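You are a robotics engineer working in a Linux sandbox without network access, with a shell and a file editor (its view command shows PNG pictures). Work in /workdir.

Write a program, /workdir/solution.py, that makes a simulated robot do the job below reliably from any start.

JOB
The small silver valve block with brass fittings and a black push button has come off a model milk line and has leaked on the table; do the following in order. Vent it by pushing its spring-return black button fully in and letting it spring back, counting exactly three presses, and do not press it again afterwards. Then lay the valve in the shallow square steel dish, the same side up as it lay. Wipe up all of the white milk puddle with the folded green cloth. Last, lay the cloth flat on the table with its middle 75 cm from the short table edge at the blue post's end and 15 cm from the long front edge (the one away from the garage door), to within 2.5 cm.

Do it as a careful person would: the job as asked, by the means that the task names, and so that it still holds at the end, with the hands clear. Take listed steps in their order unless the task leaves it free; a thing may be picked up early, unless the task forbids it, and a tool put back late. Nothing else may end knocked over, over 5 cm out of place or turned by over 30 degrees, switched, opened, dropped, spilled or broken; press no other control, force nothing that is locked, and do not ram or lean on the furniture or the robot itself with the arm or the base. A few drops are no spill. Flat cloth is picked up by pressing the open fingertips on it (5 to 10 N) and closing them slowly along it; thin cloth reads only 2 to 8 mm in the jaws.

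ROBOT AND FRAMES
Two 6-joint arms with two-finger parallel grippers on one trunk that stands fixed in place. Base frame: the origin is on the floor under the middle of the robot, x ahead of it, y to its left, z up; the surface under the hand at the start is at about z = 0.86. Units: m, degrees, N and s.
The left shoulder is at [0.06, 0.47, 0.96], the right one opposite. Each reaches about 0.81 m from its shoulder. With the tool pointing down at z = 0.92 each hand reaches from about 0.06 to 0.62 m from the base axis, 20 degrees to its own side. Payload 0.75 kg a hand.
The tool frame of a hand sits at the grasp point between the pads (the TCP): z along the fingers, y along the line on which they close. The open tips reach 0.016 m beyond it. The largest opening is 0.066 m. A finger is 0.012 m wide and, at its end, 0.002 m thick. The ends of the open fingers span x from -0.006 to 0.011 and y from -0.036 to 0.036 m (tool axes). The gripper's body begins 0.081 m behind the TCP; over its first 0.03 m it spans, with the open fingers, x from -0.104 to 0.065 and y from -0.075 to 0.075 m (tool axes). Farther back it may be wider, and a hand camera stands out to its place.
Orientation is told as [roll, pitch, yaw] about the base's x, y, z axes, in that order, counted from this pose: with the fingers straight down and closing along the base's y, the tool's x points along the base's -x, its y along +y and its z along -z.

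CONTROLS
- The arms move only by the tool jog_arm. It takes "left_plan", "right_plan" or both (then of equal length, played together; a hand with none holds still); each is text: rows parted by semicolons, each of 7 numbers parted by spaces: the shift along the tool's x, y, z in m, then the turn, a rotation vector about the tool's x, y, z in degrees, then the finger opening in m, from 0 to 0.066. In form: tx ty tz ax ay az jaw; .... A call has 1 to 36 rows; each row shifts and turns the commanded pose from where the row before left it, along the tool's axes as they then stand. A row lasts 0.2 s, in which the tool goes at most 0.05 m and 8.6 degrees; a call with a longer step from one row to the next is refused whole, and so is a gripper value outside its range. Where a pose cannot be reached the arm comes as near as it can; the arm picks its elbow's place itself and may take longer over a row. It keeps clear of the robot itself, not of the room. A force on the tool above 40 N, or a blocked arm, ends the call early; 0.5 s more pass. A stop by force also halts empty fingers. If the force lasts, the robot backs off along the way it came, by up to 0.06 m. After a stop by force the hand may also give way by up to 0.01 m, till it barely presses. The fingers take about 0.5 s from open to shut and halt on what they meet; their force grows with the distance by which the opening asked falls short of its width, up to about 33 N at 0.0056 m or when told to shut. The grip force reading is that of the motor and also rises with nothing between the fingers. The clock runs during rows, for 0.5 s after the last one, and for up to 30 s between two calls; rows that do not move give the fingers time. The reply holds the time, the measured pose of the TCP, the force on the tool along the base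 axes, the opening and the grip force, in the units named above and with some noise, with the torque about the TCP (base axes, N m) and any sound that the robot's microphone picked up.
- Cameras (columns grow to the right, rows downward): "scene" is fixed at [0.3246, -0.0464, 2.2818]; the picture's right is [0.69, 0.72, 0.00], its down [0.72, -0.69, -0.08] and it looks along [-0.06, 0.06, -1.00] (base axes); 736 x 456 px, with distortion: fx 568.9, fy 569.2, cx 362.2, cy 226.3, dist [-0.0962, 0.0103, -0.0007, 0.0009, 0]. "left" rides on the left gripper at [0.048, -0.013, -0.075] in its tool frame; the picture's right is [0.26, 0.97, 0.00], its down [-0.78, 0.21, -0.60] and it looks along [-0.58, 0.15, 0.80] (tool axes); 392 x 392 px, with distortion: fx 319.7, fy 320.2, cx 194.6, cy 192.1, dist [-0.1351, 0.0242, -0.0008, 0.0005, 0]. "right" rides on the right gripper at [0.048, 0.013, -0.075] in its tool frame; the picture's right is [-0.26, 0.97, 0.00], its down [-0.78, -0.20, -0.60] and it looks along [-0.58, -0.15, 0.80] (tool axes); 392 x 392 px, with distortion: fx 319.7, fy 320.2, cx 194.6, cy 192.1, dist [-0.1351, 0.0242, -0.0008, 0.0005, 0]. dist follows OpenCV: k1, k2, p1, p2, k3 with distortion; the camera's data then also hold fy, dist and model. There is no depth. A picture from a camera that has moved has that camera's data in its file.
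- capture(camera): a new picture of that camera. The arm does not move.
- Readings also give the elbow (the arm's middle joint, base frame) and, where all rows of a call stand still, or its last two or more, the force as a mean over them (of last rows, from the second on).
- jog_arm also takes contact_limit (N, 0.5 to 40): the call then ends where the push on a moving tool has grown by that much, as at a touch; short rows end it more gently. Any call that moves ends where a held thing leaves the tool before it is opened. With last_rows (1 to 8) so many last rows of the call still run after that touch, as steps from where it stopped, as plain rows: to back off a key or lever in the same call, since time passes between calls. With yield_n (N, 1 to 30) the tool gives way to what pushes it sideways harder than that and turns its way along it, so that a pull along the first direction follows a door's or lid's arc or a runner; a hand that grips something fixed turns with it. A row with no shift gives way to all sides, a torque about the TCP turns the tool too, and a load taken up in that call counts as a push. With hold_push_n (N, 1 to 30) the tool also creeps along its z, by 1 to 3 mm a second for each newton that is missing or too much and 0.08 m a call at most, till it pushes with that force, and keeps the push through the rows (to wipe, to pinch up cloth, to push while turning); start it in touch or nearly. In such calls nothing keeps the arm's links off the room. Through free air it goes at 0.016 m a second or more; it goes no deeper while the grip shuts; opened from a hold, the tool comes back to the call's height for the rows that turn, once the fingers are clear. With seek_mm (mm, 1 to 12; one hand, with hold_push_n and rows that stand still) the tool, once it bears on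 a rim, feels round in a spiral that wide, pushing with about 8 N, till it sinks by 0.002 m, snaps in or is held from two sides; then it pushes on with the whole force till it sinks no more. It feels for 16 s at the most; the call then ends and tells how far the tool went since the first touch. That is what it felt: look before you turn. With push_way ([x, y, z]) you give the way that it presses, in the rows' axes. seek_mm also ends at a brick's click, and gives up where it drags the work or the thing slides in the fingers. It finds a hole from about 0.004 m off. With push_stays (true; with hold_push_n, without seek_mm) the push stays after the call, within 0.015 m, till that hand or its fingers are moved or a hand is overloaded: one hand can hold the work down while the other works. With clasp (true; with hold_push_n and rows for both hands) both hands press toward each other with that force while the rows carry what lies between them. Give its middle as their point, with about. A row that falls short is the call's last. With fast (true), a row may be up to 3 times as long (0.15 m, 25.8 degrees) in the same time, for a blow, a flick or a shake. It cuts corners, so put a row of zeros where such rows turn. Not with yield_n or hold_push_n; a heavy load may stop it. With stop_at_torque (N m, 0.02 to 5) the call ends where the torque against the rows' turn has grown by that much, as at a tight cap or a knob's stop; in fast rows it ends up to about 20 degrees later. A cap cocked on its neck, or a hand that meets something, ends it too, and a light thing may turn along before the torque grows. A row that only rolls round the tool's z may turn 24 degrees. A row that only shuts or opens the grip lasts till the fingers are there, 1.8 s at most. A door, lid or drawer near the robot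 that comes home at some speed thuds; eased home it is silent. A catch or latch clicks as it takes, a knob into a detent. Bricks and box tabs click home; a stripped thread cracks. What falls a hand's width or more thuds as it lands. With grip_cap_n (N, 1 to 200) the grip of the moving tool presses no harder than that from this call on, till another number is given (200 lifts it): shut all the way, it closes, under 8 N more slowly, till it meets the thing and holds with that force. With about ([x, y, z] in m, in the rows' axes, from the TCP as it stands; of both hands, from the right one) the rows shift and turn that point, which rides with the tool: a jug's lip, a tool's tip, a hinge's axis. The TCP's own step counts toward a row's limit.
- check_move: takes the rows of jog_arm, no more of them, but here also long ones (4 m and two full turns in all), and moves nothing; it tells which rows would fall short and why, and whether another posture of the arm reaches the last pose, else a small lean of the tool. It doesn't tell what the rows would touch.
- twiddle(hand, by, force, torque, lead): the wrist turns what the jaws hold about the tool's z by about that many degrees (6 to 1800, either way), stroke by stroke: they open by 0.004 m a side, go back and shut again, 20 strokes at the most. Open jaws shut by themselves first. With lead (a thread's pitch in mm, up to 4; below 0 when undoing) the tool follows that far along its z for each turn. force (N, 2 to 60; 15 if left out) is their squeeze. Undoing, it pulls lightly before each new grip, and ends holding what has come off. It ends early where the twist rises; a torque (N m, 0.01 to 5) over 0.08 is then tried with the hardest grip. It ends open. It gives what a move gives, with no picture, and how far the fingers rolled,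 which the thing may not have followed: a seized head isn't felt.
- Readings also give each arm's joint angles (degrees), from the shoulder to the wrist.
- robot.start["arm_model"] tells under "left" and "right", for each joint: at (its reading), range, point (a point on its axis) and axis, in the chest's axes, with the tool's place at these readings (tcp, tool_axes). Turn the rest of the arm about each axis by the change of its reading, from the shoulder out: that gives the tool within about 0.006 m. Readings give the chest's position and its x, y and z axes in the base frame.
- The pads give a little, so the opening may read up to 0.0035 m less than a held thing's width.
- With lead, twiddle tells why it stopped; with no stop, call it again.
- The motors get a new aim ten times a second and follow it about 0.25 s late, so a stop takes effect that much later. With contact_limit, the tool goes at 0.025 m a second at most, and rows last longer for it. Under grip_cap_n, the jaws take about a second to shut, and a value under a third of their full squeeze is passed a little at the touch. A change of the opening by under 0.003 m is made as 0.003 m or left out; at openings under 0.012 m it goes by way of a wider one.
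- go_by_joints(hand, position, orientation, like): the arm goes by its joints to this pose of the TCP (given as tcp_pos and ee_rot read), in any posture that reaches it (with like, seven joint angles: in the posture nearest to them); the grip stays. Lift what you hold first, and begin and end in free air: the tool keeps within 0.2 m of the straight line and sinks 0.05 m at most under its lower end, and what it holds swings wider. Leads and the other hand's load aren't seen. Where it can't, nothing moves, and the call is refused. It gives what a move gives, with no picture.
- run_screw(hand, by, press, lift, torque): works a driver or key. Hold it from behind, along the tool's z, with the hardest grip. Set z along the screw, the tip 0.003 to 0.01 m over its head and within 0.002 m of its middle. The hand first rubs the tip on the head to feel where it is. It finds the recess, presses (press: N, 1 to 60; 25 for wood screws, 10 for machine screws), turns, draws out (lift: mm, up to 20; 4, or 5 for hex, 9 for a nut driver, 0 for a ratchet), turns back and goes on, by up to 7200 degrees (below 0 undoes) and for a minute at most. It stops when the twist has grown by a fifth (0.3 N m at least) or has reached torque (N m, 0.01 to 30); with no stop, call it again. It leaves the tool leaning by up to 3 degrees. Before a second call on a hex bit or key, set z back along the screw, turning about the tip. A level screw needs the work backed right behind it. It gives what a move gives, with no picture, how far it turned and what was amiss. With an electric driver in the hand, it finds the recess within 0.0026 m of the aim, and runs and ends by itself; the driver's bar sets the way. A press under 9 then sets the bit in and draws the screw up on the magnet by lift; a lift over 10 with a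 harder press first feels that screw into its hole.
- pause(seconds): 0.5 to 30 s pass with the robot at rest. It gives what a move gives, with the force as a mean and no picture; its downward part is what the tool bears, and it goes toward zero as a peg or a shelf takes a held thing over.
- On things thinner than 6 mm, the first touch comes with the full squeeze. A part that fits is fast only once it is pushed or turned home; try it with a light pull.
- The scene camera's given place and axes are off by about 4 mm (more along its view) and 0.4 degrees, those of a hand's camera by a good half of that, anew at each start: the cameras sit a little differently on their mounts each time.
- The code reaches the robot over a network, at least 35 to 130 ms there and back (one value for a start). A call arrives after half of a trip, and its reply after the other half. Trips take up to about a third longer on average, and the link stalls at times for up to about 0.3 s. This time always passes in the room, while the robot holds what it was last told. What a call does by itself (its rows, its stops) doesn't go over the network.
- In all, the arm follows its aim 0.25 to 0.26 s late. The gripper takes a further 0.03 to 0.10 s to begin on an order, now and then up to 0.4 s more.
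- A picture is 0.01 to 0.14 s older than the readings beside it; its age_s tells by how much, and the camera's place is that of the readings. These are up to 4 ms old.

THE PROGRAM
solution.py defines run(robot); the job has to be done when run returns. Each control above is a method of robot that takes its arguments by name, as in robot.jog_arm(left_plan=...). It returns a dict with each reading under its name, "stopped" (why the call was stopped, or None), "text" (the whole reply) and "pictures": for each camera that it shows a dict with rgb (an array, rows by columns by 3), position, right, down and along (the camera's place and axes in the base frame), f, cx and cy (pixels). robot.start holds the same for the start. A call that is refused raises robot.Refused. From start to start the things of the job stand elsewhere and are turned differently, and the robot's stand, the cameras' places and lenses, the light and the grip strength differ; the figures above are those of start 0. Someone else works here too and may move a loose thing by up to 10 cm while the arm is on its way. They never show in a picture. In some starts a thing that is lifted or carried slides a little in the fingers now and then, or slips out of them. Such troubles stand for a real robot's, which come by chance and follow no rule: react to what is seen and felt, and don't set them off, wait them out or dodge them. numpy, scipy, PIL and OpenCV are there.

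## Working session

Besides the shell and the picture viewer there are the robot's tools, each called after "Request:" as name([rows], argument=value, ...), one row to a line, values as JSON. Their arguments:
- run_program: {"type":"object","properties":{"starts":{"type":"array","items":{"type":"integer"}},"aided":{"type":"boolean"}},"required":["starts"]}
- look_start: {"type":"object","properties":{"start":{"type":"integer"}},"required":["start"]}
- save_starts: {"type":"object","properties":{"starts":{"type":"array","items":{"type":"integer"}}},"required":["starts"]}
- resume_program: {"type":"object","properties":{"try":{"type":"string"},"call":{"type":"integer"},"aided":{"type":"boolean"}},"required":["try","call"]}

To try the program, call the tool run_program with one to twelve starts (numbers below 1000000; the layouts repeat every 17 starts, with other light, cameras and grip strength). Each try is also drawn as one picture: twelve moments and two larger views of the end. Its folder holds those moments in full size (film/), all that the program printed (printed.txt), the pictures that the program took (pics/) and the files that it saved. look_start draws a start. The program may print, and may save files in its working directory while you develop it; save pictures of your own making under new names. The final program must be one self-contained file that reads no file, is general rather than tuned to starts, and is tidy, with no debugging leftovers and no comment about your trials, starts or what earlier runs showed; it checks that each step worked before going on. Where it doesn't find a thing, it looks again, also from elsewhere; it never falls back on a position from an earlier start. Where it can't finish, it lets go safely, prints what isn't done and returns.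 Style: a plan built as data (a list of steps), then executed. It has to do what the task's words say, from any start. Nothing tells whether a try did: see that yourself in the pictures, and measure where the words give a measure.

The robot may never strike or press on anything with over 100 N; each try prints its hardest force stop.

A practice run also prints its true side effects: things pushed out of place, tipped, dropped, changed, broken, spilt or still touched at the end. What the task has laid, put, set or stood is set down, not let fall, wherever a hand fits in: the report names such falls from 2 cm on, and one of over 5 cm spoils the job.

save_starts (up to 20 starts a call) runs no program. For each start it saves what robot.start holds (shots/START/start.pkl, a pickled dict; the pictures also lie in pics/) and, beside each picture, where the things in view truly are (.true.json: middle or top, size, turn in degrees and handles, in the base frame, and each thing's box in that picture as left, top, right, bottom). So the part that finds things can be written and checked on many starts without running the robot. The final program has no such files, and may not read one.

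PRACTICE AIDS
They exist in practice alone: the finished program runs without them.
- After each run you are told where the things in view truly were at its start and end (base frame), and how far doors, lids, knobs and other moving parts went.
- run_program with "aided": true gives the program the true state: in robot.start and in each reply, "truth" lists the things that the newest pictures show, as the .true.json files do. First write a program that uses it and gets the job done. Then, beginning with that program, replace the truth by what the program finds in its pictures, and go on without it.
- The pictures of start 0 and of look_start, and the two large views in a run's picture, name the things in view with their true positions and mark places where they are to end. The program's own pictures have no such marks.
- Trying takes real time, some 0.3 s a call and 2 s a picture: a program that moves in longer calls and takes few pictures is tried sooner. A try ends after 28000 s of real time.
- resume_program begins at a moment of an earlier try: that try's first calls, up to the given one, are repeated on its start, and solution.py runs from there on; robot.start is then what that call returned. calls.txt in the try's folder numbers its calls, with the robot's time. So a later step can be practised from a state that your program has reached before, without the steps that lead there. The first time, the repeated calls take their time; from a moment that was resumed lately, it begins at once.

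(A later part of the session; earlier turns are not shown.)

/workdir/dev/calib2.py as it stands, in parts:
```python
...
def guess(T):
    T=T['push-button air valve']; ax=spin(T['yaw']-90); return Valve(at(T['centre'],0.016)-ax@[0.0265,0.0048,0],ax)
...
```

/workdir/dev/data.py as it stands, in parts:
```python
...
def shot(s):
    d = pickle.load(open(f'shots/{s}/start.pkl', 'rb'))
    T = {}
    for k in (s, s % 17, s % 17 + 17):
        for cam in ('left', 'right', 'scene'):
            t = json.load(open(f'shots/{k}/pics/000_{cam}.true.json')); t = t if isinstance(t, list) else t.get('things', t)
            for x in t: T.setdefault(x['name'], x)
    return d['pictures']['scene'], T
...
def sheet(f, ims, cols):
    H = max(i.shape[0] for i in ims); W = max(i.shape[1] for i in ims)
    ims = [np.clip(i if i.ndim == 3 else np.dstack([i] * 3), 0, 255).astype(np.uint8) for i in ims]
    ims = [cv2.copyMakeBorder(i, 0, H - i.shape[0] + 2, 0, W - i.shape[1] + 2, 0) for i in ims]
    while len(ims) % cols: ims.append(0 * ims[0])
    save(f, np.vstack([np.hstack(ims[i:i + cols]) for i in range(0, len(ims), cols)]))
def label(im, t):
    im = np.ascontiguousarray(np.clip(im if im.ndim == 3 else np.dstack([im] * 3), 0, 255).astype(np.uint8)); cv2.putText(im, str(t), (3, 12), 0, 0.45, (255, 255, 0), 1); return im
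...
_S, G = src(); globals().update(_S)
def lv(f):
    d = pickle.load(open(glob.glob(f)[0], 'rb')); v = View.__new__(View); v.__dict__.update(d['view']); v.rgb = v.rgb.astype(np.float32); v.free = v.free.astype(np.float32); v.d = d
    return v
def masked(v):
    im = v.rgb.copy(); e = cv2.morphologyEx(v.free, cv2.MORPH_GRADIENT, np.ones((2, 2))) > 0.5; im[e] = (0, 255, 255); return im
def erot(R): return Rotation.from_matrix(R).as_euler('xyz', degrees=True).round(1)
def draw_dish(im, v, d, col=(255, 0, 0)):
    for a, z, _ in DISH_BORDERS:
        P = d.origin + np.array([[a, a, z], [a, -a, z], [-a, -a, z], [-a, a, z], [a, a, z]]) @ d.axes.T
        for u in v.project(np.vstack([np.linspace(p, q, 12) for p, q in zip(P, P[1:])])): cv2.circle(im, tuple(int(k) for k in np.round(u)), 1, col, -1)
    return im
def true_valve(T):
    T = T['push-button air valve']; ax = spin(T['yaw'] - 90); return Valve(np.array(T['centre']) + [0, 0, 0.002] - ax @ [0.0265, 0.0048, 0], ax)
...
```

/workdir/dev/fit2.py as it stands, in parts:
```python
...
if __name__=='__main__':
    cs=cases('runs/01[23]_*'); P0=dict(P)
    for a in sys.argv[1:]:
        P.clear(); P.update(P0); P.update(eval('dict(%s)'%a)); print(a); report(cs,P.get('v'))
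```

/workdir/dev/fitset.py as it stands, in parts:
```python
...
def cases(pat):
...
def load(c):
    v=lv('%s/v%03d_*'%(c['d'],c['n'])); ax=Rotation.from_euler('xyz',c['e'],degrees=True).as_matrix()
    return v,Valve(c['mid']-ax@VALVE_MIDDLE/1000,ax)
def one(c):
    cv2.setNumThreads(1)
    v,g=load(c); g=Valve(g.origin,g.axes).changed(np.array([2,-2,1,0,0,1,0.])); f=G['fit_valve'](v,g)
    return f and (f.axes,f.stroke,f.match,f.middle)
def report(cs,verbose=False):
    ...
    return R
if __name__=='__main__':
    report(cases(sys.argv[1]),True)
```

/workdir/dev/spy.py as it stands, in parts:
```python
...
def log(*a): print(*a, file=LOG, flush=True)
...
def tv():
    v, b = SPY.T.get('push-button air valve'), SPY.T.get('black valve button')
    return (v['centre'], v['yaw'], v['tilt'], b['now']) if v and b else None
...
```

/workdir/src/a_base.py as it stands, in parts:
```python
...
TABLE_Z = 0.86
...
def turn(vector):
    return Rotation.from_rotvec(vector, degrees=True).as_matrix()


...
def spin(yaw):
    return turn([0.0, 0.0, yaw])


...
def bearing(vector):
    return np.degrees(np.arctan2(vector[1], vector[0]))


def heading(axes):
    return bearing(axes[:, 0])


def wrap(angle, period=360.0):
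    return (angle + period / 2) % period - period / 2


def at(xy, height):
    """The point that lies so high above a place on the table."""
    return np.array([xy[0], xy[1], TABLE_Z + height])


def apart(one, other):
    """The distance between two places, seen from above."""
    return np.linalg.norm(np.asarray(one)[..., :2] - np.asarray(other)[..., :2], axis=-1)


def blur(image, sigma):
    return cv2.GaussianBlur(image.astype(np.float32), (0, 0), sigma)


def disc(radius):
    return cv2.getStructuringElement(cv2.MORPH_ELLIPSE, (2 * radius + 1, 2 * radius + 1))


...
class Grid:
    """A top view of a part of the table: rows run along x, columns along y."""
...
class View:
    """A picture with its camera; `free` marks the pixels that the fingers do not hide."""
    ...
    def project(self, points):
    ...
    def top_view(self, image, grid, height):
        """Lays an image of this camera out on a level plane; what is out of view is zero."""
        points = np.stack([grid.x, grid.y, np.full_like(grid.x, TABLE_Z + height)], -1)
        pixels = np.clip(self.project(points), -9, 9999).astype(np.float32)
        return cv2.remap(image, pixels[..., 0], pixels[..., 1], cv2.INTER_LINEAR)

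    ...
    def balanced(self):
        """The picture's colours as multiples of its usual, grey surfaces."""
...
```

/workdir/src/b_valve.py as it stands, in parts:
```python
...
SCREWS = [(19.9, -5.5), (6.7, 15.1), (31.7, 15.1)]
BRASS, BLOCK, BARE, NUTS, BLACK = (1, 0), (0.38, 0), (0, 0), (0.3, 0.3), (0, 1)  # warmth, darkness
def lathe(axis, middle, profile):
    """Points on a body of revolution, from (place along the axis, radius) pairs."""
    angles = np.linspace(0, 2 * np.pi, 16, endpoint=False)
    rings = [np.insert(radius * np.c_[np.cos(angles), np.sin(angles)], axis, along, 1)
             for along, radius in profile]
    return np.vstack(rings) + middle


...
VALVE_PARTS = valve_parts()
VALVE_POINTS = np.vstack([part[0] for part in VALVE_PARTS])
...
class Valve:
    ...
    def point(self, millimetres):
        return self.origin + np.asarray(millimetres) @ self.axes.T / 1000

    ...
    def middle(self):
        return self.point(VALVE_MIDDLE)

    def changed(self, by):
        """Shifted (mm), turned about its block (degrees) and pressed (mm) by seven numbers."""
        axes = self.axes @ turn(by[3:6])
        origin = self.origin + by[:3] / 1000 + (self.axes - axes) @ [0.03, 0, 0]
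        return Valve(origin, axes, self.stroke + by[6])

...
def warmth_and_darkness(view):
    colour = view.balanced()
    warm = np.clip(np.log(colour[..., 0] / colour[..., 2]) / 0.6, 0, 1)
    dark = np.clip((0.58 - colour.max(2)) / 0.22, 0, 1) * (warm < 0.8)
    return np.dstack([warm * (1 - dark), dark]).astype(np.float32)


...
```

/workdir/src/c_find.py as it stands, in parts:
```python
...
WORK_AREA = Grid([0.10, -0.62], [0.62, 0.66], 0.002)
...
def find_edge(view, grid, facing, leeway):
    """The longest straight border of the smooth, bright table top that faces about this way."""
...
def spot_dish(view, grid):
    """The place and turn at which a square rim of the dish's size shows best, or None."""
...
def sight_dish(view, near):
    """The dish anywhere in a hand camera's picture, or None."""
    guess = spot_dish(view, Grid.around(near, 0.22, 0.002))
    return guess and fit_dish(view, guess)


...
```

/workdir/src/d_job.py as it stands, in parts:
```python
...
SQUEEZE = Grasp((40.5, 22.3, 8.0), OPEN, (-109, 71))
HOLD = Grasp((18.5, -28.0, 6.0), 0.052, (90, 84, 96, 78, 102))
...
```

```bash
cd /workdir && cat > dev/fit3.py <<'E'
from fitset import *
P=dict(warm='old',reg=True,wd=0.6,nut=1,side=1,sat=0.6,tw=1)
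def parts():
    cell = (0, 37, -10, 19); BR,TOP,SIDE,BL=np.eye(4).tolist(); Z=[0,0,0,0]
    parts = [(np.array([[x, y, z] for x in (0, 36.5) for y in (-10.2, 19.5) for z in zs]), cell, k) for zs,k in (((-15,6),SIDE),((6,),TOP))]
    parts += [(lathe(2, [x, y, 0], [(6, 3.5), (7.2, 3.2)]), cell, Z) for x, y in SCREWS]
    for pts,c,k in VALVE_PARTS[4:]: parts.append((pts,c,{BRASS:BR,NUTS:[0,0,0,0.3],BLACK:BL}[k]))
    return parts
PARTS=parts()
def draw(self, view, corner, size, fine=3):
    image = np.zeros((size[1] * fine, size[0] * fine, 4), np.uint8)
    x, y, _ = self.axes.T @ (view.eye - self.origin) * 1000
    def distance(part):
        x0, x1, y0, y1 = part[1]
        return max(x0 - x, x - x1, 0), max(y0 - y, y - y1, 0)
    for points, _, look in sorted(PARTS, key=distance, reverse=True):
        if look[3]==1: points = np.maximum(points - [self.stroke, 0, 0], [52, -99, -99])
        pixels = (view.project(self.point(points)) - corner + 0.5) * fine - 0.5
        outline = cv2.convexHull(np.round(np.clip(pixels, -9999, 9999) * 16).astype(np.int32))
        cv2.fillConvexPoly(image, outline, [255*k for k in look], cv2.LINE_8, 4)
    return cv2.resize(image, tuple(size), interpolation=cv2.INTER_AREA).astype(np.float32) / 255
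def fit2(view, guess):
    pixels = view.project(guess.point(VALVE_POINTS))
    corner = np.maximum(pixels.min(0).astype(int) - 40, 0)
    end = np.minimum(pixels.max(0).astype(int) + 40, view.free.shape[::-1])
    window = np.s_[corner[1]:end[1], corner[0]:end[0]]
    seen, free = warmth_and_darkness(view)[window].copy(), view.free[window]
    colour=view.balanced()[window]; level=colour.mean(2)
    if P['warm']=='pure': seen[...,0]=np.clip(np.log(colour[..., 0] / colour[..., 2]) / P['sat'], 0, 1)
    per_mm = view.focal[0] / np.linalg.norm(guess.origin - view.eye) / 1000
    nudges = np.diag([0.4, 0.4, 0.7, 1.0, 1.0, 0.7, 0.5]) * max(1.0, 2 / per_mm)
    valve, moved = guess, np.zeros(7)
    def drawn(candidate): return draw(candidate,view, corner, end - corner)
    for width, stiffness in [(3.0, 3.0)] * 4 + [(1.5, 0.5)] * 4 + [(P['wd'], 0.1)] * P.get('n',5):
        D=drawn(valve)
        weight = cv2.dilate((D[...,:3].sum(2) > 0.1).astype(np.uint8), disc(int(per_mm * (1 + 3 * width))))*free
        if not P['nut']: weight*=D[...,3]<0.1
        if not P['side'] and width<1: weight*=D[...,2]<0.1
        looks=np.array([1,0.38,P.get('sl',0.2),0],np.float32)
        if P['reg'] and width<2:
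            for k in range(3):
                m=(D[...,k]*weight>0.99)
                if m.sum()>20: looks[k]=np.median(seen[...,0][m])
        if width<1: weight=weight*(1+(P['tw']-1)*(1-cv2.dilate(D[...,0],disc(int(per_mm*1.5)))))
        def soft(difference): return blur(difference * weight, max(0.7, width * per_mm))[::2, ::2].ravel()
        slopes = np.column_stack([soft((drawn(valve.changed(n)) - drawn(valve.changed(-n)))@looks) / (2 * n.sum()) for n in nudges]).astype(float)
        prior = stiffness * np.diag([0.001, 0.001, 0.01, 0.1, P.get('pp',0.1), 0.001, 1000])
        change = np.linalg.solve(slopes.T @ slopes + prior, slopes.T @ soft(seen[...,0] - D@looks) - prior @ moved)
        change = np.clip(change, -6, 6)
        valve, moved = valve.changed(change), moved + change
    valve.match=1; valve.dbg=(seen,weight,drawn(valve)@looks)
    return valve
G['fit_valve']=fit2
if __name__=='__main__':
    cs=cases('runs/01[23]_*'); P0=dict(P)
    for a in sys.argv[1:]:
        P.clear(); P.update(P0); P.update(eval('dict(%s)'%a)); print(a); report(cs,P.get('v'))
E
cd /workdir; export OMP_NUM_THREADS=1 OPENBLAS_NUM_THREADS=1; python3 dev/fit3.py "v=1" "reg=0" "nut=0" "nut=0,side=0" "nut=0,tw=2.5,v=1" "nut=0,tw=2.5,warm='pure'" "nut=0,tw=4"  "nut=0,tw=2.5,wd=0.35"
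```

```text
v=1
runs/012_start0 pitch [-1 -1  0  1  1  0 -1  0  0 -1 -1 -2  1] free [0. 0.] in [0. 0. 0.]
runs/013_start10 pitch [-1  0  1  1  0  1  0  0  0 -3  0  0 -2  0  0] free [0. 0.] in [0. 0. 0.]
runs/013_start13 pitch [ 2  1  2  1  0  1  0  0  0  0  1 -4 -2  0] free [0. 0.] in [0. 0. 0.]
runs/013_start15 pitch [ 1  1  2  1 -1 -2  1 -6 -3  0  1 -1  0 -1] free [0. 0.] in [0. 0. 0.]
runs/013_start22 pitch [ 1  2  3  2  0  1  2  0 -1 -1  0 -1 -1  0  0 -2 -1  0 -2 -1  1 -1  0  1] free [0. 0.] in [0. 0.]
runs/013_start24 pitch [-1 -1 -2  0  2 -2 -3  2 -1  0  0  1  0  0  1  0  3  0  1] free [0. 0.] in [0. 0. 0.]
runs/013_start6 pitch [ 2  0  0  0  0  0  1  0  0  1 -1 -2  1] free [0. 0.] in [0. 0. 0.]
n 139 fail 0 pitch sd 1.33 max 5.8 roll sd 0.67 max 2.2 free 0.0±0.0 in 0.0±0.0
reg=0
n 139 fail 0 pitch sd 1.38 max 5.8 roll sd 0.80 max 2.7 free 0.0±0.0 in 0.0±0.0
nut=0
n 139 fail 0 pitch sd 1.17 max 5.8 roll sd 0.67 max 2.2 free 0.0±0.0 in 0.0±0.0
nut=0,side=0
n 139 fail 0 pitch sd 1.24 max 5.9 roll sd 0.74 max 2.3 free 0.0±0.0 in 0.0±0.0
nut=0,tw=2.5,v=1
runs/012_start0 pitch [-2 -1  0  2  1  0 -2  1  0 -2 -1  1  1] free [0. 0.] in [0. 0. 0.]
runs/013_start10 pitch [-2  0  1  1  1  1  0  0  0 -1  0  0 -3 -1 -1] free [0. 0.] in [0. 0. 0.]
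runs/013_start13 pitch [ 1  0  1  1  0  0  0  0 -1  0  0 -4 -3 -2] free [0. 0.] in [0. 0. 0.]
runs/013_start15 pitch [ 0  1  3  1 -4  0  2 -5 -2  1  2 -2 -1 -2] free [0. 0.] in [0. 0. 0.]
runs/013_start22 pitch [ 0  1  3  2 -1  1  1  1 -2  0  1 -3  0  0  0 -2 -1  1 -3 -1  1 -3 -1  1] free [0. 0.] in [0. 0.]
runs/013_start24 pitch [ 0 -1 -1  1  2  0 -1  3  0  0  0  1 -1  0  1 -1  2  0  2] free [0. 0.] in [0. 0. 0.]
runs/013_start6 pitch [ 1  0  1  0  0  0  1  0  0  1 -2 -3 -2] free [0. 0.] in [0. 0. 0.]
n 139 fail 0 pitch sd 1.48 max 5.1 roll sd 0.97 max 4.5 free 0.0±0.0 in 0.0±0.0
nut=0,tw=2.5,warm='pure'
n 139 fail 0 pitch sd 1.91 max 6.2 roll sd 1.20 max 4.6 free 0.0±0.0 in 0.0±0.0
nut=0,tw=4
n 139 fail 0 pitch sd 1.92 max 6.6 roll sd 1.28 max 5.8 free 0.0±0.0 in 0.0±0.0
nut=0,tw=2.5,wd=0.35
n 139 fail 0 pitch sd 1.42 max 4.7 roll sd 0.93 max 4.2 free 0.0±0.0 in 0.0±0.0
```

```bash
cd /workdir && export OMP_NUM_THREADS=1 OPENBLAS_NUM_THREADS=1; python3 dev/fit3.py "nut=0,reg=0" "nut=0,reg=0,sl=0.38" "nut=0,reg=0,sl=0.1" "nut=0,wd=0.9"; ls runs/013_start24 | grep -v pkl; cat > dev/edge2.py <<'E'
import sys; sys.path.insert(0,'dev')
from data import *
import copy
for d in sorted(glob.glob('runs/01[23]_*')):
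    s=lv(d+'/v000_*'); T=s.d['T']; top=T['table front strip']; 
    ey=(top.get('top') or top.get('centre'))[1]+0.79; td=T['square weighing dish']['centre']; tg=ey-td[1]
    D=spot_dish(s,WORK_AREA); e=find_edge(s, Grid([0.15, D.origin[1] + 0.09], [0.65, 0.95], 0.002),90,1)
    out='%s true gap %.3f scene %.1f (len %.2f) dish err %s |'%(d,tg,1000*(e.offset-e.outward@D.origin[:2]-tg),e.length,((D.origin-td)[:2]*1000).round())
    for n in (1,2):
        v=lv(d+'/v%03d_*'%n)
        if v.eye[2]<1.2: continue
        for k in range(3):
            dish=sight_dish(v,D.origin); grid = Grid(dish.origin[:2] + [-0.2, 0.09], dish.origin[:2] + [0.2, 0.6], 0.002)
            e=find_edge(v,grid,90,9); out+=' %.1f (z%.0f)'%(1000*(e.offset-e.outward@dish.origin[:2]-tg),1000*(dish.origin[2]-.86))
            p=v.d['position']; R=Rotation.align_vectors([D.origin-p],[dish.origin-p])[0].as_matrix()
            if k==0: out+=str(erot(R))
            v.axes=R@v.axes; v.eye=p+R@(v.eye-p)
        out+=' |'
    print(out)
E
python3 dev/edge2.py
```

```text
nut=0,reg=0
n 139 fail 0 pitch sd 1.15 max 4.7 roll sd 0.75 max 2.9 free 0.0±0.0 in 0.0±0.0
nut=0,reg=0,sl=0.38
n 139 fail 0 pitch sd 1.08 max 5.4 roll sd 0.69 max 1.8 free 0.0±0.0 in 0.0±0.0
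nut=0,reg=0,sl=0.1
n 139 fail 0 pitch sd 1.15 max 3.9 roll sd 0.85 max 3.3 free 0.0±0.0 in 0.0±0.0
nut=0,wd=0.9
n 139 fail 0 pitch sd 1.21 max 5.7 roll sd 0.72 max 2.5 free 0.0±0.0 in 0.0±0.0
calls.txt
film
film.png
log.txt
pics
printed.txt
solution.py
runs/012_start0 true gap 0.245 scene -5.4 (len 0.36) dish err [4. 4.] | -5.0 (z-5)[-2.4 -1.7  0.1] -4.5 (z1) -4.9 (z-1) |
runs/013_start10 true gap 0.277 scene -7.3 (len 0.31) dish err [ 0. -2.] | -14.7 (z6)[ 0.4 -2.4  1.2] -13.2 (z9) -13.3 (z8) |
runs/013_start13 true gap 0.398 scene -3.2 (len 0.35) dish err [-2.  3.] | 6.6 (z-2)[3.8 2.9 0.2] 2.3 (z10) 1.0 (z9) |
runs/013_start15 true gap 0.323 scene -7.1 (len 0.35) dish err [-2.  1.] | -0.0 (z-11)[ 3.3  1.9 -0.6] -11.3 (z10) -10.8 (z10) |
runs/013_start22 true gap 0.263 scene -3.5 (len 0.32) dish err [-3. -3.] | -17.6 (z1)[ 0.6 -3.8  1.8] -8.8 (z1) -8.4 (z-2) |
runs/013_start24 true gap 0.367 scene -269.8 (len 0.01) dish err [-2. -6.] | -17.2 (z0)[-1.6 -2.2  0.6] -18.9 (z7) -18.6 (z6) | -9.5 (z4)[-0.4 -1.   0.4] -17.5 (z2) -19.0 (z6) |
runs/013_start6 true gap 0.340 scene -2.3 (len 0.36) dish err [-5.  1.] | -7.4 (z0)[-0.6 -1.   0.3] -7.7 (z3) -7.9 (z4) |
```

```bash
cd /workdir && cat > dev/edge3.py <<'E'
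import sys; sys.path.insert(0,'dev')
from data import *
ims=[]
for d in ['runs/013_start24','runs/013_start13','runs/013_start10','runs/013_start15']:
    s=lv(d+'/v000_*'); D=spot_dish(s,WORK_AREA); v=lv(d+'/v001_*')
    dish=sight_dish(v,D.origin); grid = Grid(dish.origin[:2] + [-0.2, 0.09], dish.origin[:2] + [0.2, 0.6], 0.002)
    e=find_edge(v,grid,90,9); im=draw_dish(masked(v),v,dish)
    for x in np.arange(0.15,0.7,0.02):
        u=v.project(at([x,(e.offset-x*e.outward[0])/e.outward[1]],0)); im[int(round(u[1]))%392,int(round(u[0]))%392]=(255,0,0)
    ims.append(label(cv2.resize(im,None,fx=1.6,fy=1.6),d))
sheet('/tmp/a.png',ims,2)
E
python3 dev/edge3.py
```

```text
(no output)
```

View /tmp/a.png

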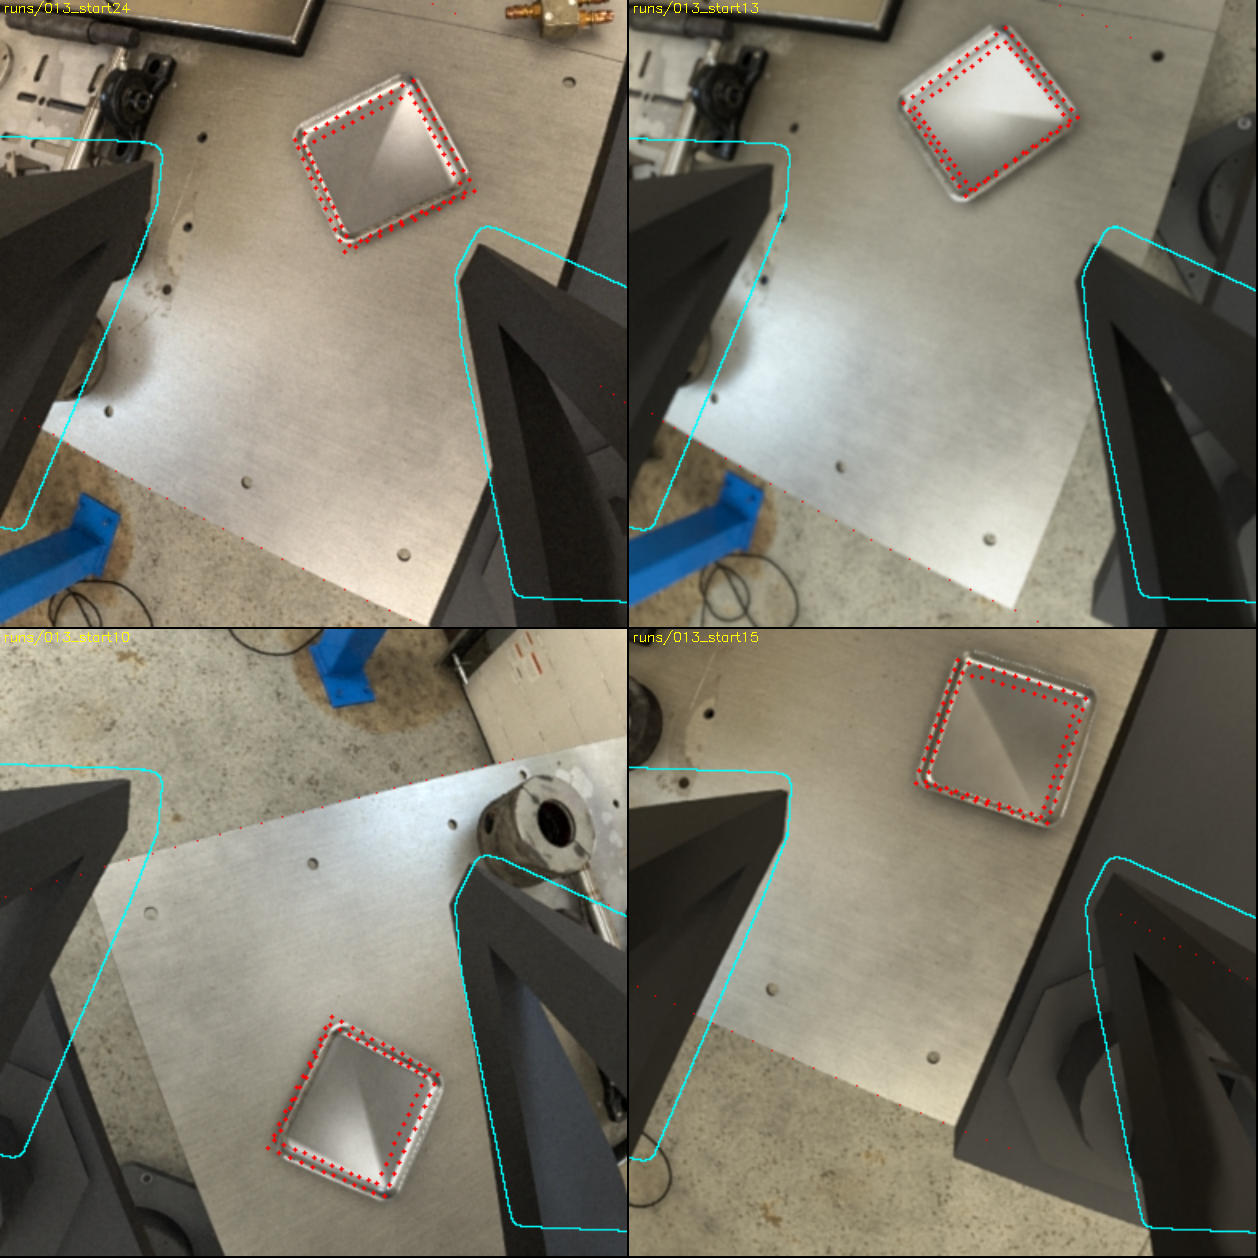

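```bash
cd /workdir && cat > dev/edge4.py <<'E'
import sys,time; sys.path.insert(0,'dev')
from data import *
import copy
def marks(view, size):
    level=np.log(view.rgb.mean(2)+30); px=view.focal[0]/(view.eye[2]-TABLE_Z)
    return np.dstack([np.tanh((blur(level,size*px)-blur(level,2.5*size*px))/0.03),view.free])
def register(view, scene, pivot, points):
    def sample(m,v,pts): return cv2.remap(m,v.project(pts).astype(np.float32),None,cv2.INTER_LINEAR)
    size=0.003
    a=sample(marks(scene,size),scene,points[None])[0]; keep=(a[:,1]>0.99)&(np.abs(a[:,0])>0.3); points,a=points[keep],a[keep,0]
    m=marks(view,size)
    def cost(by):
        b=sample(m,view,(points-pivot)@turn(4*by[:3].T)+pivot+0.005*by[3:].T[:,None])
        return 0.002*(by**2).sum(0)-(b[...,0]*b[...,1]*a).mean(1)
    r=optimize.differential_evolution(cost, [(-2.7, 2.7)] * 6, strategy="rand1bin", maxiter=150, popsize=40, mutation=0.5, recombination=0.9, seed=0, polish=False, vectorized=True, updating="deferred")
    by=r.x; R=turn(4*by[:3]); view.axes=R@view.axes; view.eye=pivot+R@(view.eye-pivot-0.005*by[3:])
    return by*[4,4,4,5,5,5],r.fun,len(a)
ims=[]
for d in sorted(glob.glob('runs/01[23]_*')):
    s=lv(d+'/v000_*'); T=s.d['T']; top=T['table front strip']; 
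    ey=(top.get('top') or top.get('centre'))[1]+0.79; td=T['square weighing dish']['centre']; tg=ey-td[1]
    D=spot_dish(s,WORK_AREA); es=find_edge(s, Grid([0.15, D.origin[1] + 0.09], [0.65, 0.95], 0.002),90,1)
    fe=find_edge(s, Grid([0.08, -0.6], [0.4, 0.6], 0.002), 180, 8); fx=-fe.offset
    for n in (1,2):
        v=lv(d+'/v%03d_*'%n)
        if v.eye[2]<1.2: continue
        g=Grid([fx-0.01,D.origin[1]-0.1],[fx+0.3,ey-0.09],0.003); P=np.stack([g.x,g.y,0*g.x+TABLE_Z],-1).reshape(-1,3)
        P[:,2]+=0.008*(apart(P,D.origin)<0.1)*(P[:,0]>fx+0.01)
        t=time.time(); r=register(v,s,v.d['position'],P); t=time.time()-t
        e=find_edge(v,Grid(D.origin[:2] + [-0.2, 0.09], D.origin[:2] + [0.2, 0.6], 0.002),90,9)
        y=lambda e:(e.offset-(fx+.15)*e.outward[0])/e.outward[1]
        print(d,'scene %.1f hand %.1f yaw %.1f'%(1000*(y(es)-D.origin[1]-tg),1000*(y(e)-D.origin[1]-tg),bearing(e.outward)),r[0].round(1),'%.2f'%r[1],r[2],'%.1fs'%t)
        g=Grid([fx-0.03,D.origin[1]-0.15],[fx+0.33,ey+0.03],0.0015)
        A=s.top_view(marks(s,0.003),g,0)[...,0];B=v.top_view(marks(v,0.003),g,0)[...,0]; ims.append(np.dstack([A,B,B])*127+128)
sheet('/tmp/a.png',ims,3)
E
python3 dev/edge4.py
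```

```text
runs/012_start0 scene -5.4 hand 1.2 yaw 90.6 [ -2.8  -1.8  -0.5   1.6  -7.  -13.2] -0.31 3317 2.7s
runs/013_start10 scene -7.3 hand -13.8 yaw 90.8 [ 1.3  0.1  2.4 -7.2  8.1 10.7] -0.14 3250 3.5s
runs/013_start13 scene -3.1 hand -1.4 yaw 89.6 [ 4.2  3.4 -0.9 -2.3 -0.6  7.6] -0.17 4122 3.1s
runs/013_start15 scene -7.1 hand -12.1 yaw 88.8 [ 3.9  3.4  0.4 -0.4  6.5  3.9] -0.16 3459 4.7s
runs/013_start22 scene -3.3 hand -19.7 yaw 88.4 [ 0.1 -4.8 -0.7 -2.9 -3.5  0.2] -0.20 3017 3.2s
runs/013_start24 scene -269.6 hand -12.9 yaw 90.4 [-0.8 -1.6  0.1  2.4 -0.1  3.7] -0.25 4170 3.1s
runs/013_start24 scene -269.6 hand -12.9 yaw 90.4 [-0.6 -1.6  0.1  2.6  1.8  4.3] -0.24 4170 3.6s
runs/013_start6 scene -2.3 hand -13.9 yaw 90.2 [-0.6 -1.3 -0.7 -1.3  3.9  5. ] -0.21 3533 2.8s
```

View /tmp/a.png

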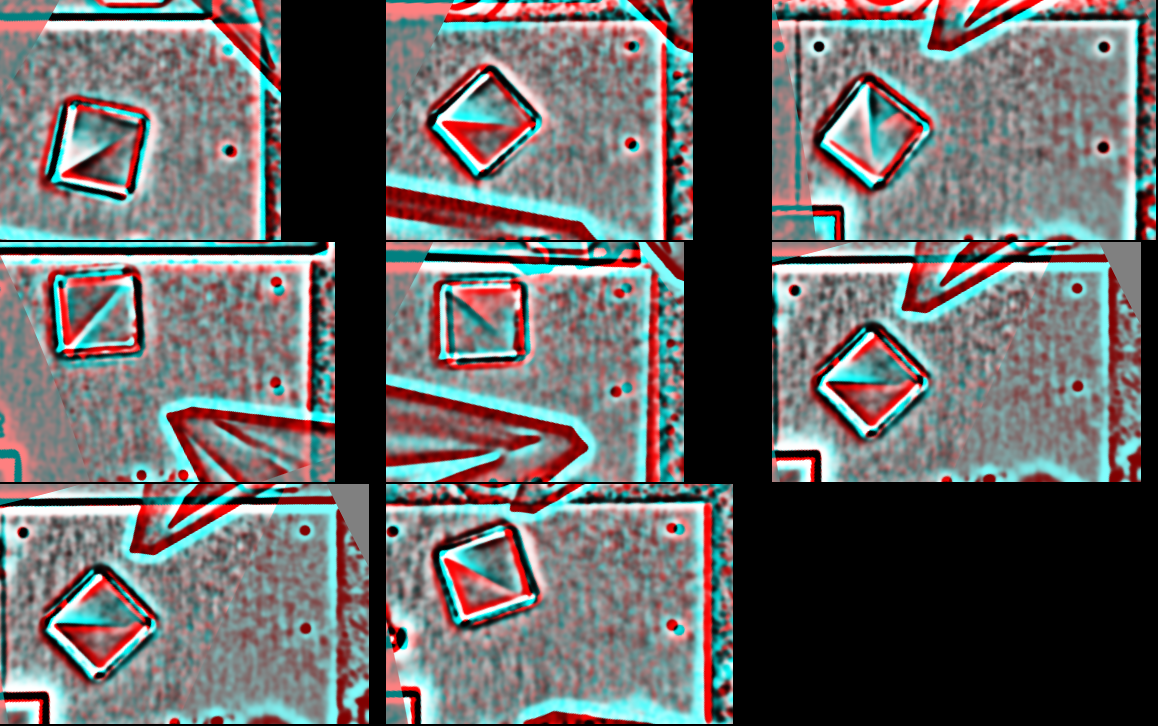

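```bash
cd /workdir && cat > dev/sceneerr.py <<'E'
import sys; sys.path.insert(0,'dev')
from data import *
E=[]
for s in range(37):
    p,T=shot(s); v=View(p)
    t=json.load(open(f'shots/{s}/pics/000_scene.true.json')); t=t if isinstance(t,list) else t['things']; t={x['name']:x for x in t}
    if 'table front strip' not in t or 'square weighing dish' not in t: print(s,'skip'); continue
    top=t['table front strip']; top=top.get('top') or top['centre']
    D=spot_dish(v,WORK_AREA)
    if D is None: continue
    fe=find_edge(v, Grid([0.08, -0.6], [0.4, 0.6], 0.002), 180, 8)
    es=find_edge(v, Grid([0.15, D.origin[1] + 0.09], [0.65, 0.95], 0.002),bearing(fe.outward)%360-90,1)
    g=np.linalg.solve([fe.outward,es.outward],[fe.offset-.15,es.offset-.75])-[top[0]+.015,top[1]+.04]
    d=(D.origin-t['square weighing dish']['centre'])[:2]
    if es.length<0.06: g=g*np.nan
    print(s,(d*1000).round(),(g*1000).round(),round(bearing(fe.outward)%360,1),round(fe.length,2),round(es.length,2)); E.append(np.r_[d,g,g-d]*1000)
E=np.array(E); E=E[np.abs(E[:,:2]).max(1)<40]; print(np.nanmean(E,0),np.nanstd(E,0))
E
python3 dev/sceneerr.py | paste - - ; python3 - <<'E'
import sys; sys.path.insert(0,'dev')
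from fitset import *
for c in cases('runs/01[23]_*'):
    if c['pad'][2]<12 and c['w']>0.0505 and abs(c['rel'][2]+109)<2:
        t=true_valve({'push-button air valve':dict(centre=c['tv'][0],yaw=c['tv'][1])}); print(c['d'][-7:],((c['mid']-t.middle)*1000).round(),end=' ')
import re
A=[]
for f in glob.glob('runs/01[23]_*/log.txt'):
    for l in open(f):
        m=re.search(r'mv l .*push None \[(.*?)\].*lag \[(.*?)\] F \[(.*?)\]',l)
        if m: 
            p,g,F=[np.array(x.split(),float) for x in m.groups()]
            if 905<p[2]<960: A.append((g[2],F[2]))
print(); print(np.percentile(A,[0,0.5,2,50,98,99.5,100],axis=0).T)
E
```

```text
0 [4. 4.] [-2. -2.] 180.0 0.35 0.36	1 [-6. -5.] [-12. -12.] 180.0 0.43 0.36
2 [-1.  1.] [-2. -8.] 180.0 0.58 0.35	3 [1. 8.] [-5.  6.] 180.0 0.53 0.36
4 [-4.  1.] [-2. -2.] 180.6 0.58 0.35	5 [ 1. -3.] [  1. -10.] 180.2 0.47 0.3
6 [-4.  3.] [-4. -1.] 180.2 0.45 0.36	8 [-5.  9.] [-2.  1.] 179.6 0.56 0.16
9 [-1. 16.] [ 1. 11.] 180.2 0.36 0.3	10 [-3. -5.] [-3. -9.] 180.0 0.64 0.3
11 [  4. -11.] [  3. -15.] 180.2 0.63 0.34	12 [3. 2.] [ 2. -1.] 179.8 0.58 0.16
13 [1. 6.] [-3.  0.] 180.0 0.56 0.35	14 [ 6. -3.] [  5. -11.] 180.0 0.52 0.17
15 [-2.  1.] [-2. -7.] 180.0 0.42 0.31	17 [-0. -7.] [nan nan] 180.0 0.6 0.05
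18 [3. 3.] [ 1. -1.] 179.6 0.69 0.1	19 [2. 3.] [ 3. -0.] 180.0 0.57 0.12
20 [ 2. -6.] [nan nan] 179.8 0.26 0.05	21 [ 6. -4.] [  6. -11.] 180.0 0.63 0.15
22 [-3. -3.] [-0. -7.] 180.2 0.61 0.27	23 [ 3. -3.] [  2. -11.] 180.2 0.46 0.25
24 [-0. -8.] [nan nan] 180.0 0.32 0.01	25 [-4. -1.] [-4. -2.] 180.2 0.56 0.14
26 [  1. -14.] [ -2. -23.] 179.6 0.55 0.27	27 [-1.  5.] [2. 2.] 180.4 0.53 0.34
28 [  9. -12.] [ 10. -16.] 180.2 0.38 0.34	29 [-18. -13.] [ -3. -13.] 179.8 0.55 0.31
30 [-1. -2.] [-2. -7.] 180.4 0.43 0.2	31 [-4.  3.] [nan nan] 180.0 0.56 0.02
32 [ 4. -3.] [ 6. -7.] 180.2 0.65 0.09	33 [ 5. -0.] [nan nan] 180.4 0.35 0.0
35 [ 2. 12.] [nan nan] 180.4 0.45 0.02	[ 0.064  -0.8628  0.029  -5.5804  0.1193 -4.7877] [4.7323 6.8309 4.1425 7.1822 3.8488 2.3125]
_start0 [ 4.  4. -3.] start10 [-1. -3.  1.] start10 [-1. -3.  1.] start10 [-2. -4.  1.] start13 [-4. -6.  4.] start15 [-5.  0.  0.] start15 [-4.  1.  2.] start22 [1. 3. 3.] start22 [0. 3. 3.] start22 [0. 3. 3.] start22 [-1.  3.  3.] start22 [-1.  3.  3.] start22 [-1.  2.  3.] start22 [-1.  2.  3.] start22 [-1.  2.  3.] start24 [3. 4. 0.] start24 [3. 3. 1.] _start6 [ 1.  4. -3.] 
[[ -8.4    -7.986  -7.472   6.3    26.388  27.786  27.9  ]
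 [-11.    -10.143  -9.7    -1.9     6.572   6.886   7.1  ]]
```

```bash
cd /workdir && python3 - <<'E'
import sys; sys.path.insert(0,'dev')
from data import *
def tips(v,spot,op,yaw):
    return v.point(np.array(spot)+np.array([[x,s*(op*500+8),0] for x in (-8,8) for s in (-1,1)])@spin(yaw).T)
for s in range(37):
    t=json.load(open(f'shots/{s}/pics/000_scene.true.json')); t=t if isinstance(t,list) else t['things']; t={x['name']:x for x in t}
    for cam in('left','right'):
        u=json.load(open(f'shots/{s}/pics/000_{cam}.true.json')); u=u if isinstance(u,list) else u['things']
        for x in u: t.setdefault(x['name'],x)
    if not {'table front strip','push-button air valve','square weighing dish'}<=set(t): continue
    top=t['table front strip']; top=top.get('top') or top['centre']; fx=top[0]-.135; v=true_valve(t); P=v.point(VALVE_POINTS)
    f=lambda P:'%3.0f'%(1000*(P[:,0].max()-fx))
    print(s,s%17,'min %3.0f'%(1000*(P[:,0].min()-fx)),'body',f(P),'sq',f(tips(v,SQUEEZE.spot,.066,-109)),'h2',f(tips(v,HOLD.spot,.05,90)),'h1',f(tips(v,(21,34,6),.032,90)),'dish %3.0f'%(1000*apart(P,t['square weighing dish']['centre']).min()),'reach %.3f'%apart(v.point(SQUEEZE.spot),[.06,.47]),'wrist %.0f'%wrap(heading(v.axes)-109-bearing(v.point(SQUEEZE.spot)-[.06,.47,0])))
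E
sed -i 's/dish=sight_dish(v,D.origin)/dish=spot_dish(v,Grid.around(D.origin,0.15,0.002))/' dev/edge2.py; python3 dev/edge2.py
```

```text
0 0 min  81 body 150 sq 163 h2 138 h1 125 dish 242 reach 0.390 wrist -53
1 1 min  71 body 141 sq 158 h2 121 h1 126 dish 132 reach 0.429 wrist -65
2 2 min 158 body 234 sq 212 h2 250 h1 214 dish 204 reach 0.459 wrist 95
3 3 min  15 body 105 sq 102 h2  46 h1 103 dish 244 reach 0.462 wrist -150
4 4 min  72 body 160 sq 159 h2 106 h1 160 dish 191 reach 0.466 wrist -162
5 5 min 171 body 250 sq 266 h2 220 h1 251 dish 238 reach 0.501 wrist -102
6 6 min 149 body 238 sq 199 h2 236 h1 173 dish 150 reach 0.529 wrist 27
7 7 min  20 body 111 sq  99 h2  54 h1 110 dish 167 reach 0.502 wrist -115
8 8 min 115 body 205 sq 178 h2 207 h1 146 dish 161 reach 0.452 wrist 8
9 9 min  53 body 122 sq 137 h2 104 h1 103 dish 323 reach 0.504 wrist -51
10 10 min  17 body  89 sq 106 h2  68 h1  75 dish 208 reach 0.382 wrist -72
11 11 min  97 body 188 sq 176 h2 131 h1 187 dish 111 reach 0.454 wrist -139
12 12 min   8 body  76 sq  91 h2  59 h1  55 dish 158 reach 0.364 wrist -51
13 13 min  13 body  89 sq 106 h2  64 h1  83 dish 193 reach 0.511 wrist -72
14 14 min   3 body  81 sq  98 h2  53 h1  79 dish 104 reach 0.434 wrist -76
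15 15 min 193 body 261 sq 261 h2 276 h1 263 dish 205 reach 0.553 wrist 120
16 16 min 123 body 200 sq 217 h2 174 h1 195 dish 144 reach 0.531 wrist -88
17 0 min  81 body 150 sq 163 h2 138 h1 125 dish 242 reach 0.390 wrist -53
18 1 min  71 body 141 sq 158 h2 121 h1 126 dish 132 reach 0.429 wrist -65
19 2 min 158 body 234 sq 212 h2 250 h1 214 dish 204 reach 0.459 wrist 95
20 3 min  15 body 105 sq 102 h2  46 h1 103 dish 244 reach 0.462 wrist -150
21 4 min  72 body 160 sq 159 h2 106 h1 160 dish 191 reach 0.466 wrist -162
22 5 min 171 body 250 sq 266 h2 220 h1 251 dish 238 reach 0.501 wrist -102
23 6 min 149 body 238 sq 199 h2 236 h1 173 dish 150 reach 0.529 wrist 27
24 7 min  20 body 111 sq  99 h2  54 h1 110 dish 167 reach 0.502 wrist -115
25 8 min 115 body 205 sq 178 h2 207 h1 146 dish 161 reach 0.452 wrist 8
26 9 min  53 body 122 sq 137 h2 104 h1 103 dish 323 reach 0.504 wrist -51
27 10 min  17 body  89 sq 106 h2  68 h1  75 dish 207 reach 0.381 wrist -72
28 11 min  97 body 188 sq 176 h2 131 h1 187 dish 111 reach 0.454 wrist -139
29 12 min   8 body  76 sq  91 h2  59 h1  55 dish 158 reach 0.364 wrist -51
30 13 min  13 body  89 sq 106 h2  64 h1  83 dish 193 reach 0.511 wrist -72
31 14 min   3 body  81 sq  98 h2  53 h1  79 dish 104 reach 0.434 wrist -76
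32 15 min 193 body 261 sq 261 h2 276 h1 263 dish 205 reach 0.553 wrist 120
33 16 min 123 body 200 sq 217 h2 174 h1 195 dish 144 reach 0.531 wrist -88
34 0 min  81 body 150 sq 163 h2 138 h1 125 dish 242 reach 0.390 wrist -53
35 1 min  71 body 141 sq 158 h2 121 h1 126 dish 132 reach 0.429 wrist -65
36 2 min 158 body 234 sq 212 h2 250 h1 214 dish 204 reach 0.459 wrist 95
runs/012_start0 true gap 0.245 scene -5.4 (len 0.36) dish err [4. 4.] | -8.8 (z0)[-2.5 -2.5  0.5] -5.2 (z0) -4.0 (z0) |
runs/013_start10 true gap 0.277 scene -7.3 (len 0.31) dish err [ 0. -2.] | -6.9 (z0)[ 1.  -2.1  1.3] -5.1 (z0) -5.0 (z0) |
runs/013_start13 true gap 0.398 scene -3.2 (len 0.35) dish err [-2.  3.] | 6.3 (z0)[3.9 3.  0.2] 5.7 (z0) 4.5 (z0) |
runs/013_start15 true gap 0.323 scene -7.1 (len 0.35) dish err [-2.  1.] | -2.5 (z0)[ 3.5  1.3 -0.4] -4.8 (z0) -4.8 (z0) |
runs/013_start22 true gap 0.263 scene -3.5 (len 0.32) dish err [-3. -3.] | -9.8 (z0)[ 1.6 -3.5  1.6] -12.5 (z0) -11.6 (z0) |
runs/013_start24 true gap 0.367 scene -269.8 (len 0.01) dish err [-2. -6.] | -14.6 (z0)[-1.3 -2.   0.5] -11.3 (z0) -11.0 (z0) | -14.6 (z0)[-1.3 -2.   0.5] -11.3 (z0) -11.0 (z0) |
runs/013_start6 true gap 0.340 scene -2.3 (len 0.36) dish err [-5.  1.] | -11.0 (z0)[-1.1 -1.6  0.4] -9.5 (z0) -9.5 (z0) |
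```

```bash
cd /workdir && cat > dev/drift.py <<'E'
import sys,re; sys.path.insert(0,'dev')
from data import *
for d in sorted(glob.glob(sys.argv[1])):
    V=[]
    T=lv(d+'/v000_*').d['T']; top=T['table front strip']; top=top.get('top') or top['centre']; fx=top[0]-.135
    for l in open(d+'/log.txt'):
        m=re.match(r'\s+valve (\d+) True .*pad \[(.*?)\] \[(.*?)\] (.*) w (\S+)',l)
        if m and eval(m[4]): tv=eval(m[4]); V.append((true_valve({'push-button air valve':dict(centre=tv[0],yaw=tv[1])}),m[2],m[3],m[5]))
        if l.startswith('PRESS'):
            a,b,c=V[-3:]; f=lambda v:((v[0].middle-a[0].middle)@a[0].axes*1000)[:2].round().tolist()+[round(wrap(heading(v[0].axes)-heading(a[0].axes)))]
            print(d[-7:],'pad',a[1],'in',f(b),'after',f(c),'w',b[3],'depth %.0f'%(1000*(c[0].middle[0]-fx)))
E
python3 dev/drift.py 'runs/01[23]_*'
```

```text
start10 pad 40.7 21.4 10.5 in [1.0, 2.0, -4] after [-5.0, 3.0, -8] w 0.0497 depth 39
start10 pad 40.3 21.6  7.7 in [-0.0, 0.0, -5] after [-6.0, 1.0, -9] w 0.0489 depth 33
start10 pad 40.7 21.7  7.8 in [-1.0, -0.0, -5] after [-8.0, 0.0, -9] w 0.0494 depth 27
start13 pad 39.6 22.4  7.8 in [0.0, 1.0, -5] after [-6.0, 2.0, -9] w 0.0495 depth 38
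start13 pad 39.5 22.8  6.2 in [-1.0, 1.0, -5] after [-7.0, 2.0, -9] w 0.0492 depth 33
start13 pad 40.  22.5  6.8 in [-0.0, 0.0, -4] after [-8.0, 1.0, -8] w 0.0492 depth 28
start15 pad 41.5 23.   7.2 in [0.0, 2.0, -8] after [-5.0, 3.0, -11] w 0.0477 depth 244
start15 pad 41.  21.   7.3 in [-1.0, 1.0, -6] after [-6.0, 2.0, -9] w 0.0488 depth 249
start15 pad 40.3 22.2  7.1 in [0.0, 2.0, -3] after [-1.0, 2.0, -1] w 0.0495 depth 250
start22 pad 41.1 21.8  7.4 in [1.0, 0.0, -4] after [-6.0, 2.0, -9] w 0.0496 depth 203
start22 pad 40.8 23.2  8.  in [-2.0, 2.0, -6] after [-10.0, 2.0, -11] w 0.0482 depth 198
start24 pad 39.7 22.3  7.4 in [-0.0, 1.0, -4] after [-8.0, 2.0, -8] w 0.0499 depth 61
start24 pad 39.7 21.5  7.  in [-1.0, 2.0, -4] after [-8.0, 2.0, -8] w 0.0493 depth 62
start24 pad 40.5 23.   8.5 in [3.0, 2.0, -5] after [-8.0, 3.0, -10] w 0.0493 depth 64
_start6 pad 40.6 22.7  6.5 in [1.0, 1.0, -4] after [-7.0, 1.0, -8] w 0.0496 depth 198
_start6 pad 39.2 22.   7.1 in [-2.0, 1.0, -5] after [-9.0, 2.0, -9] w 0.0496 depth 194
_start6 pad 39.4 22.8  7.2 in [-1.0, 2.0, -4] after [-7.0, 3.0, -8] w 0.0495 depth 189
```

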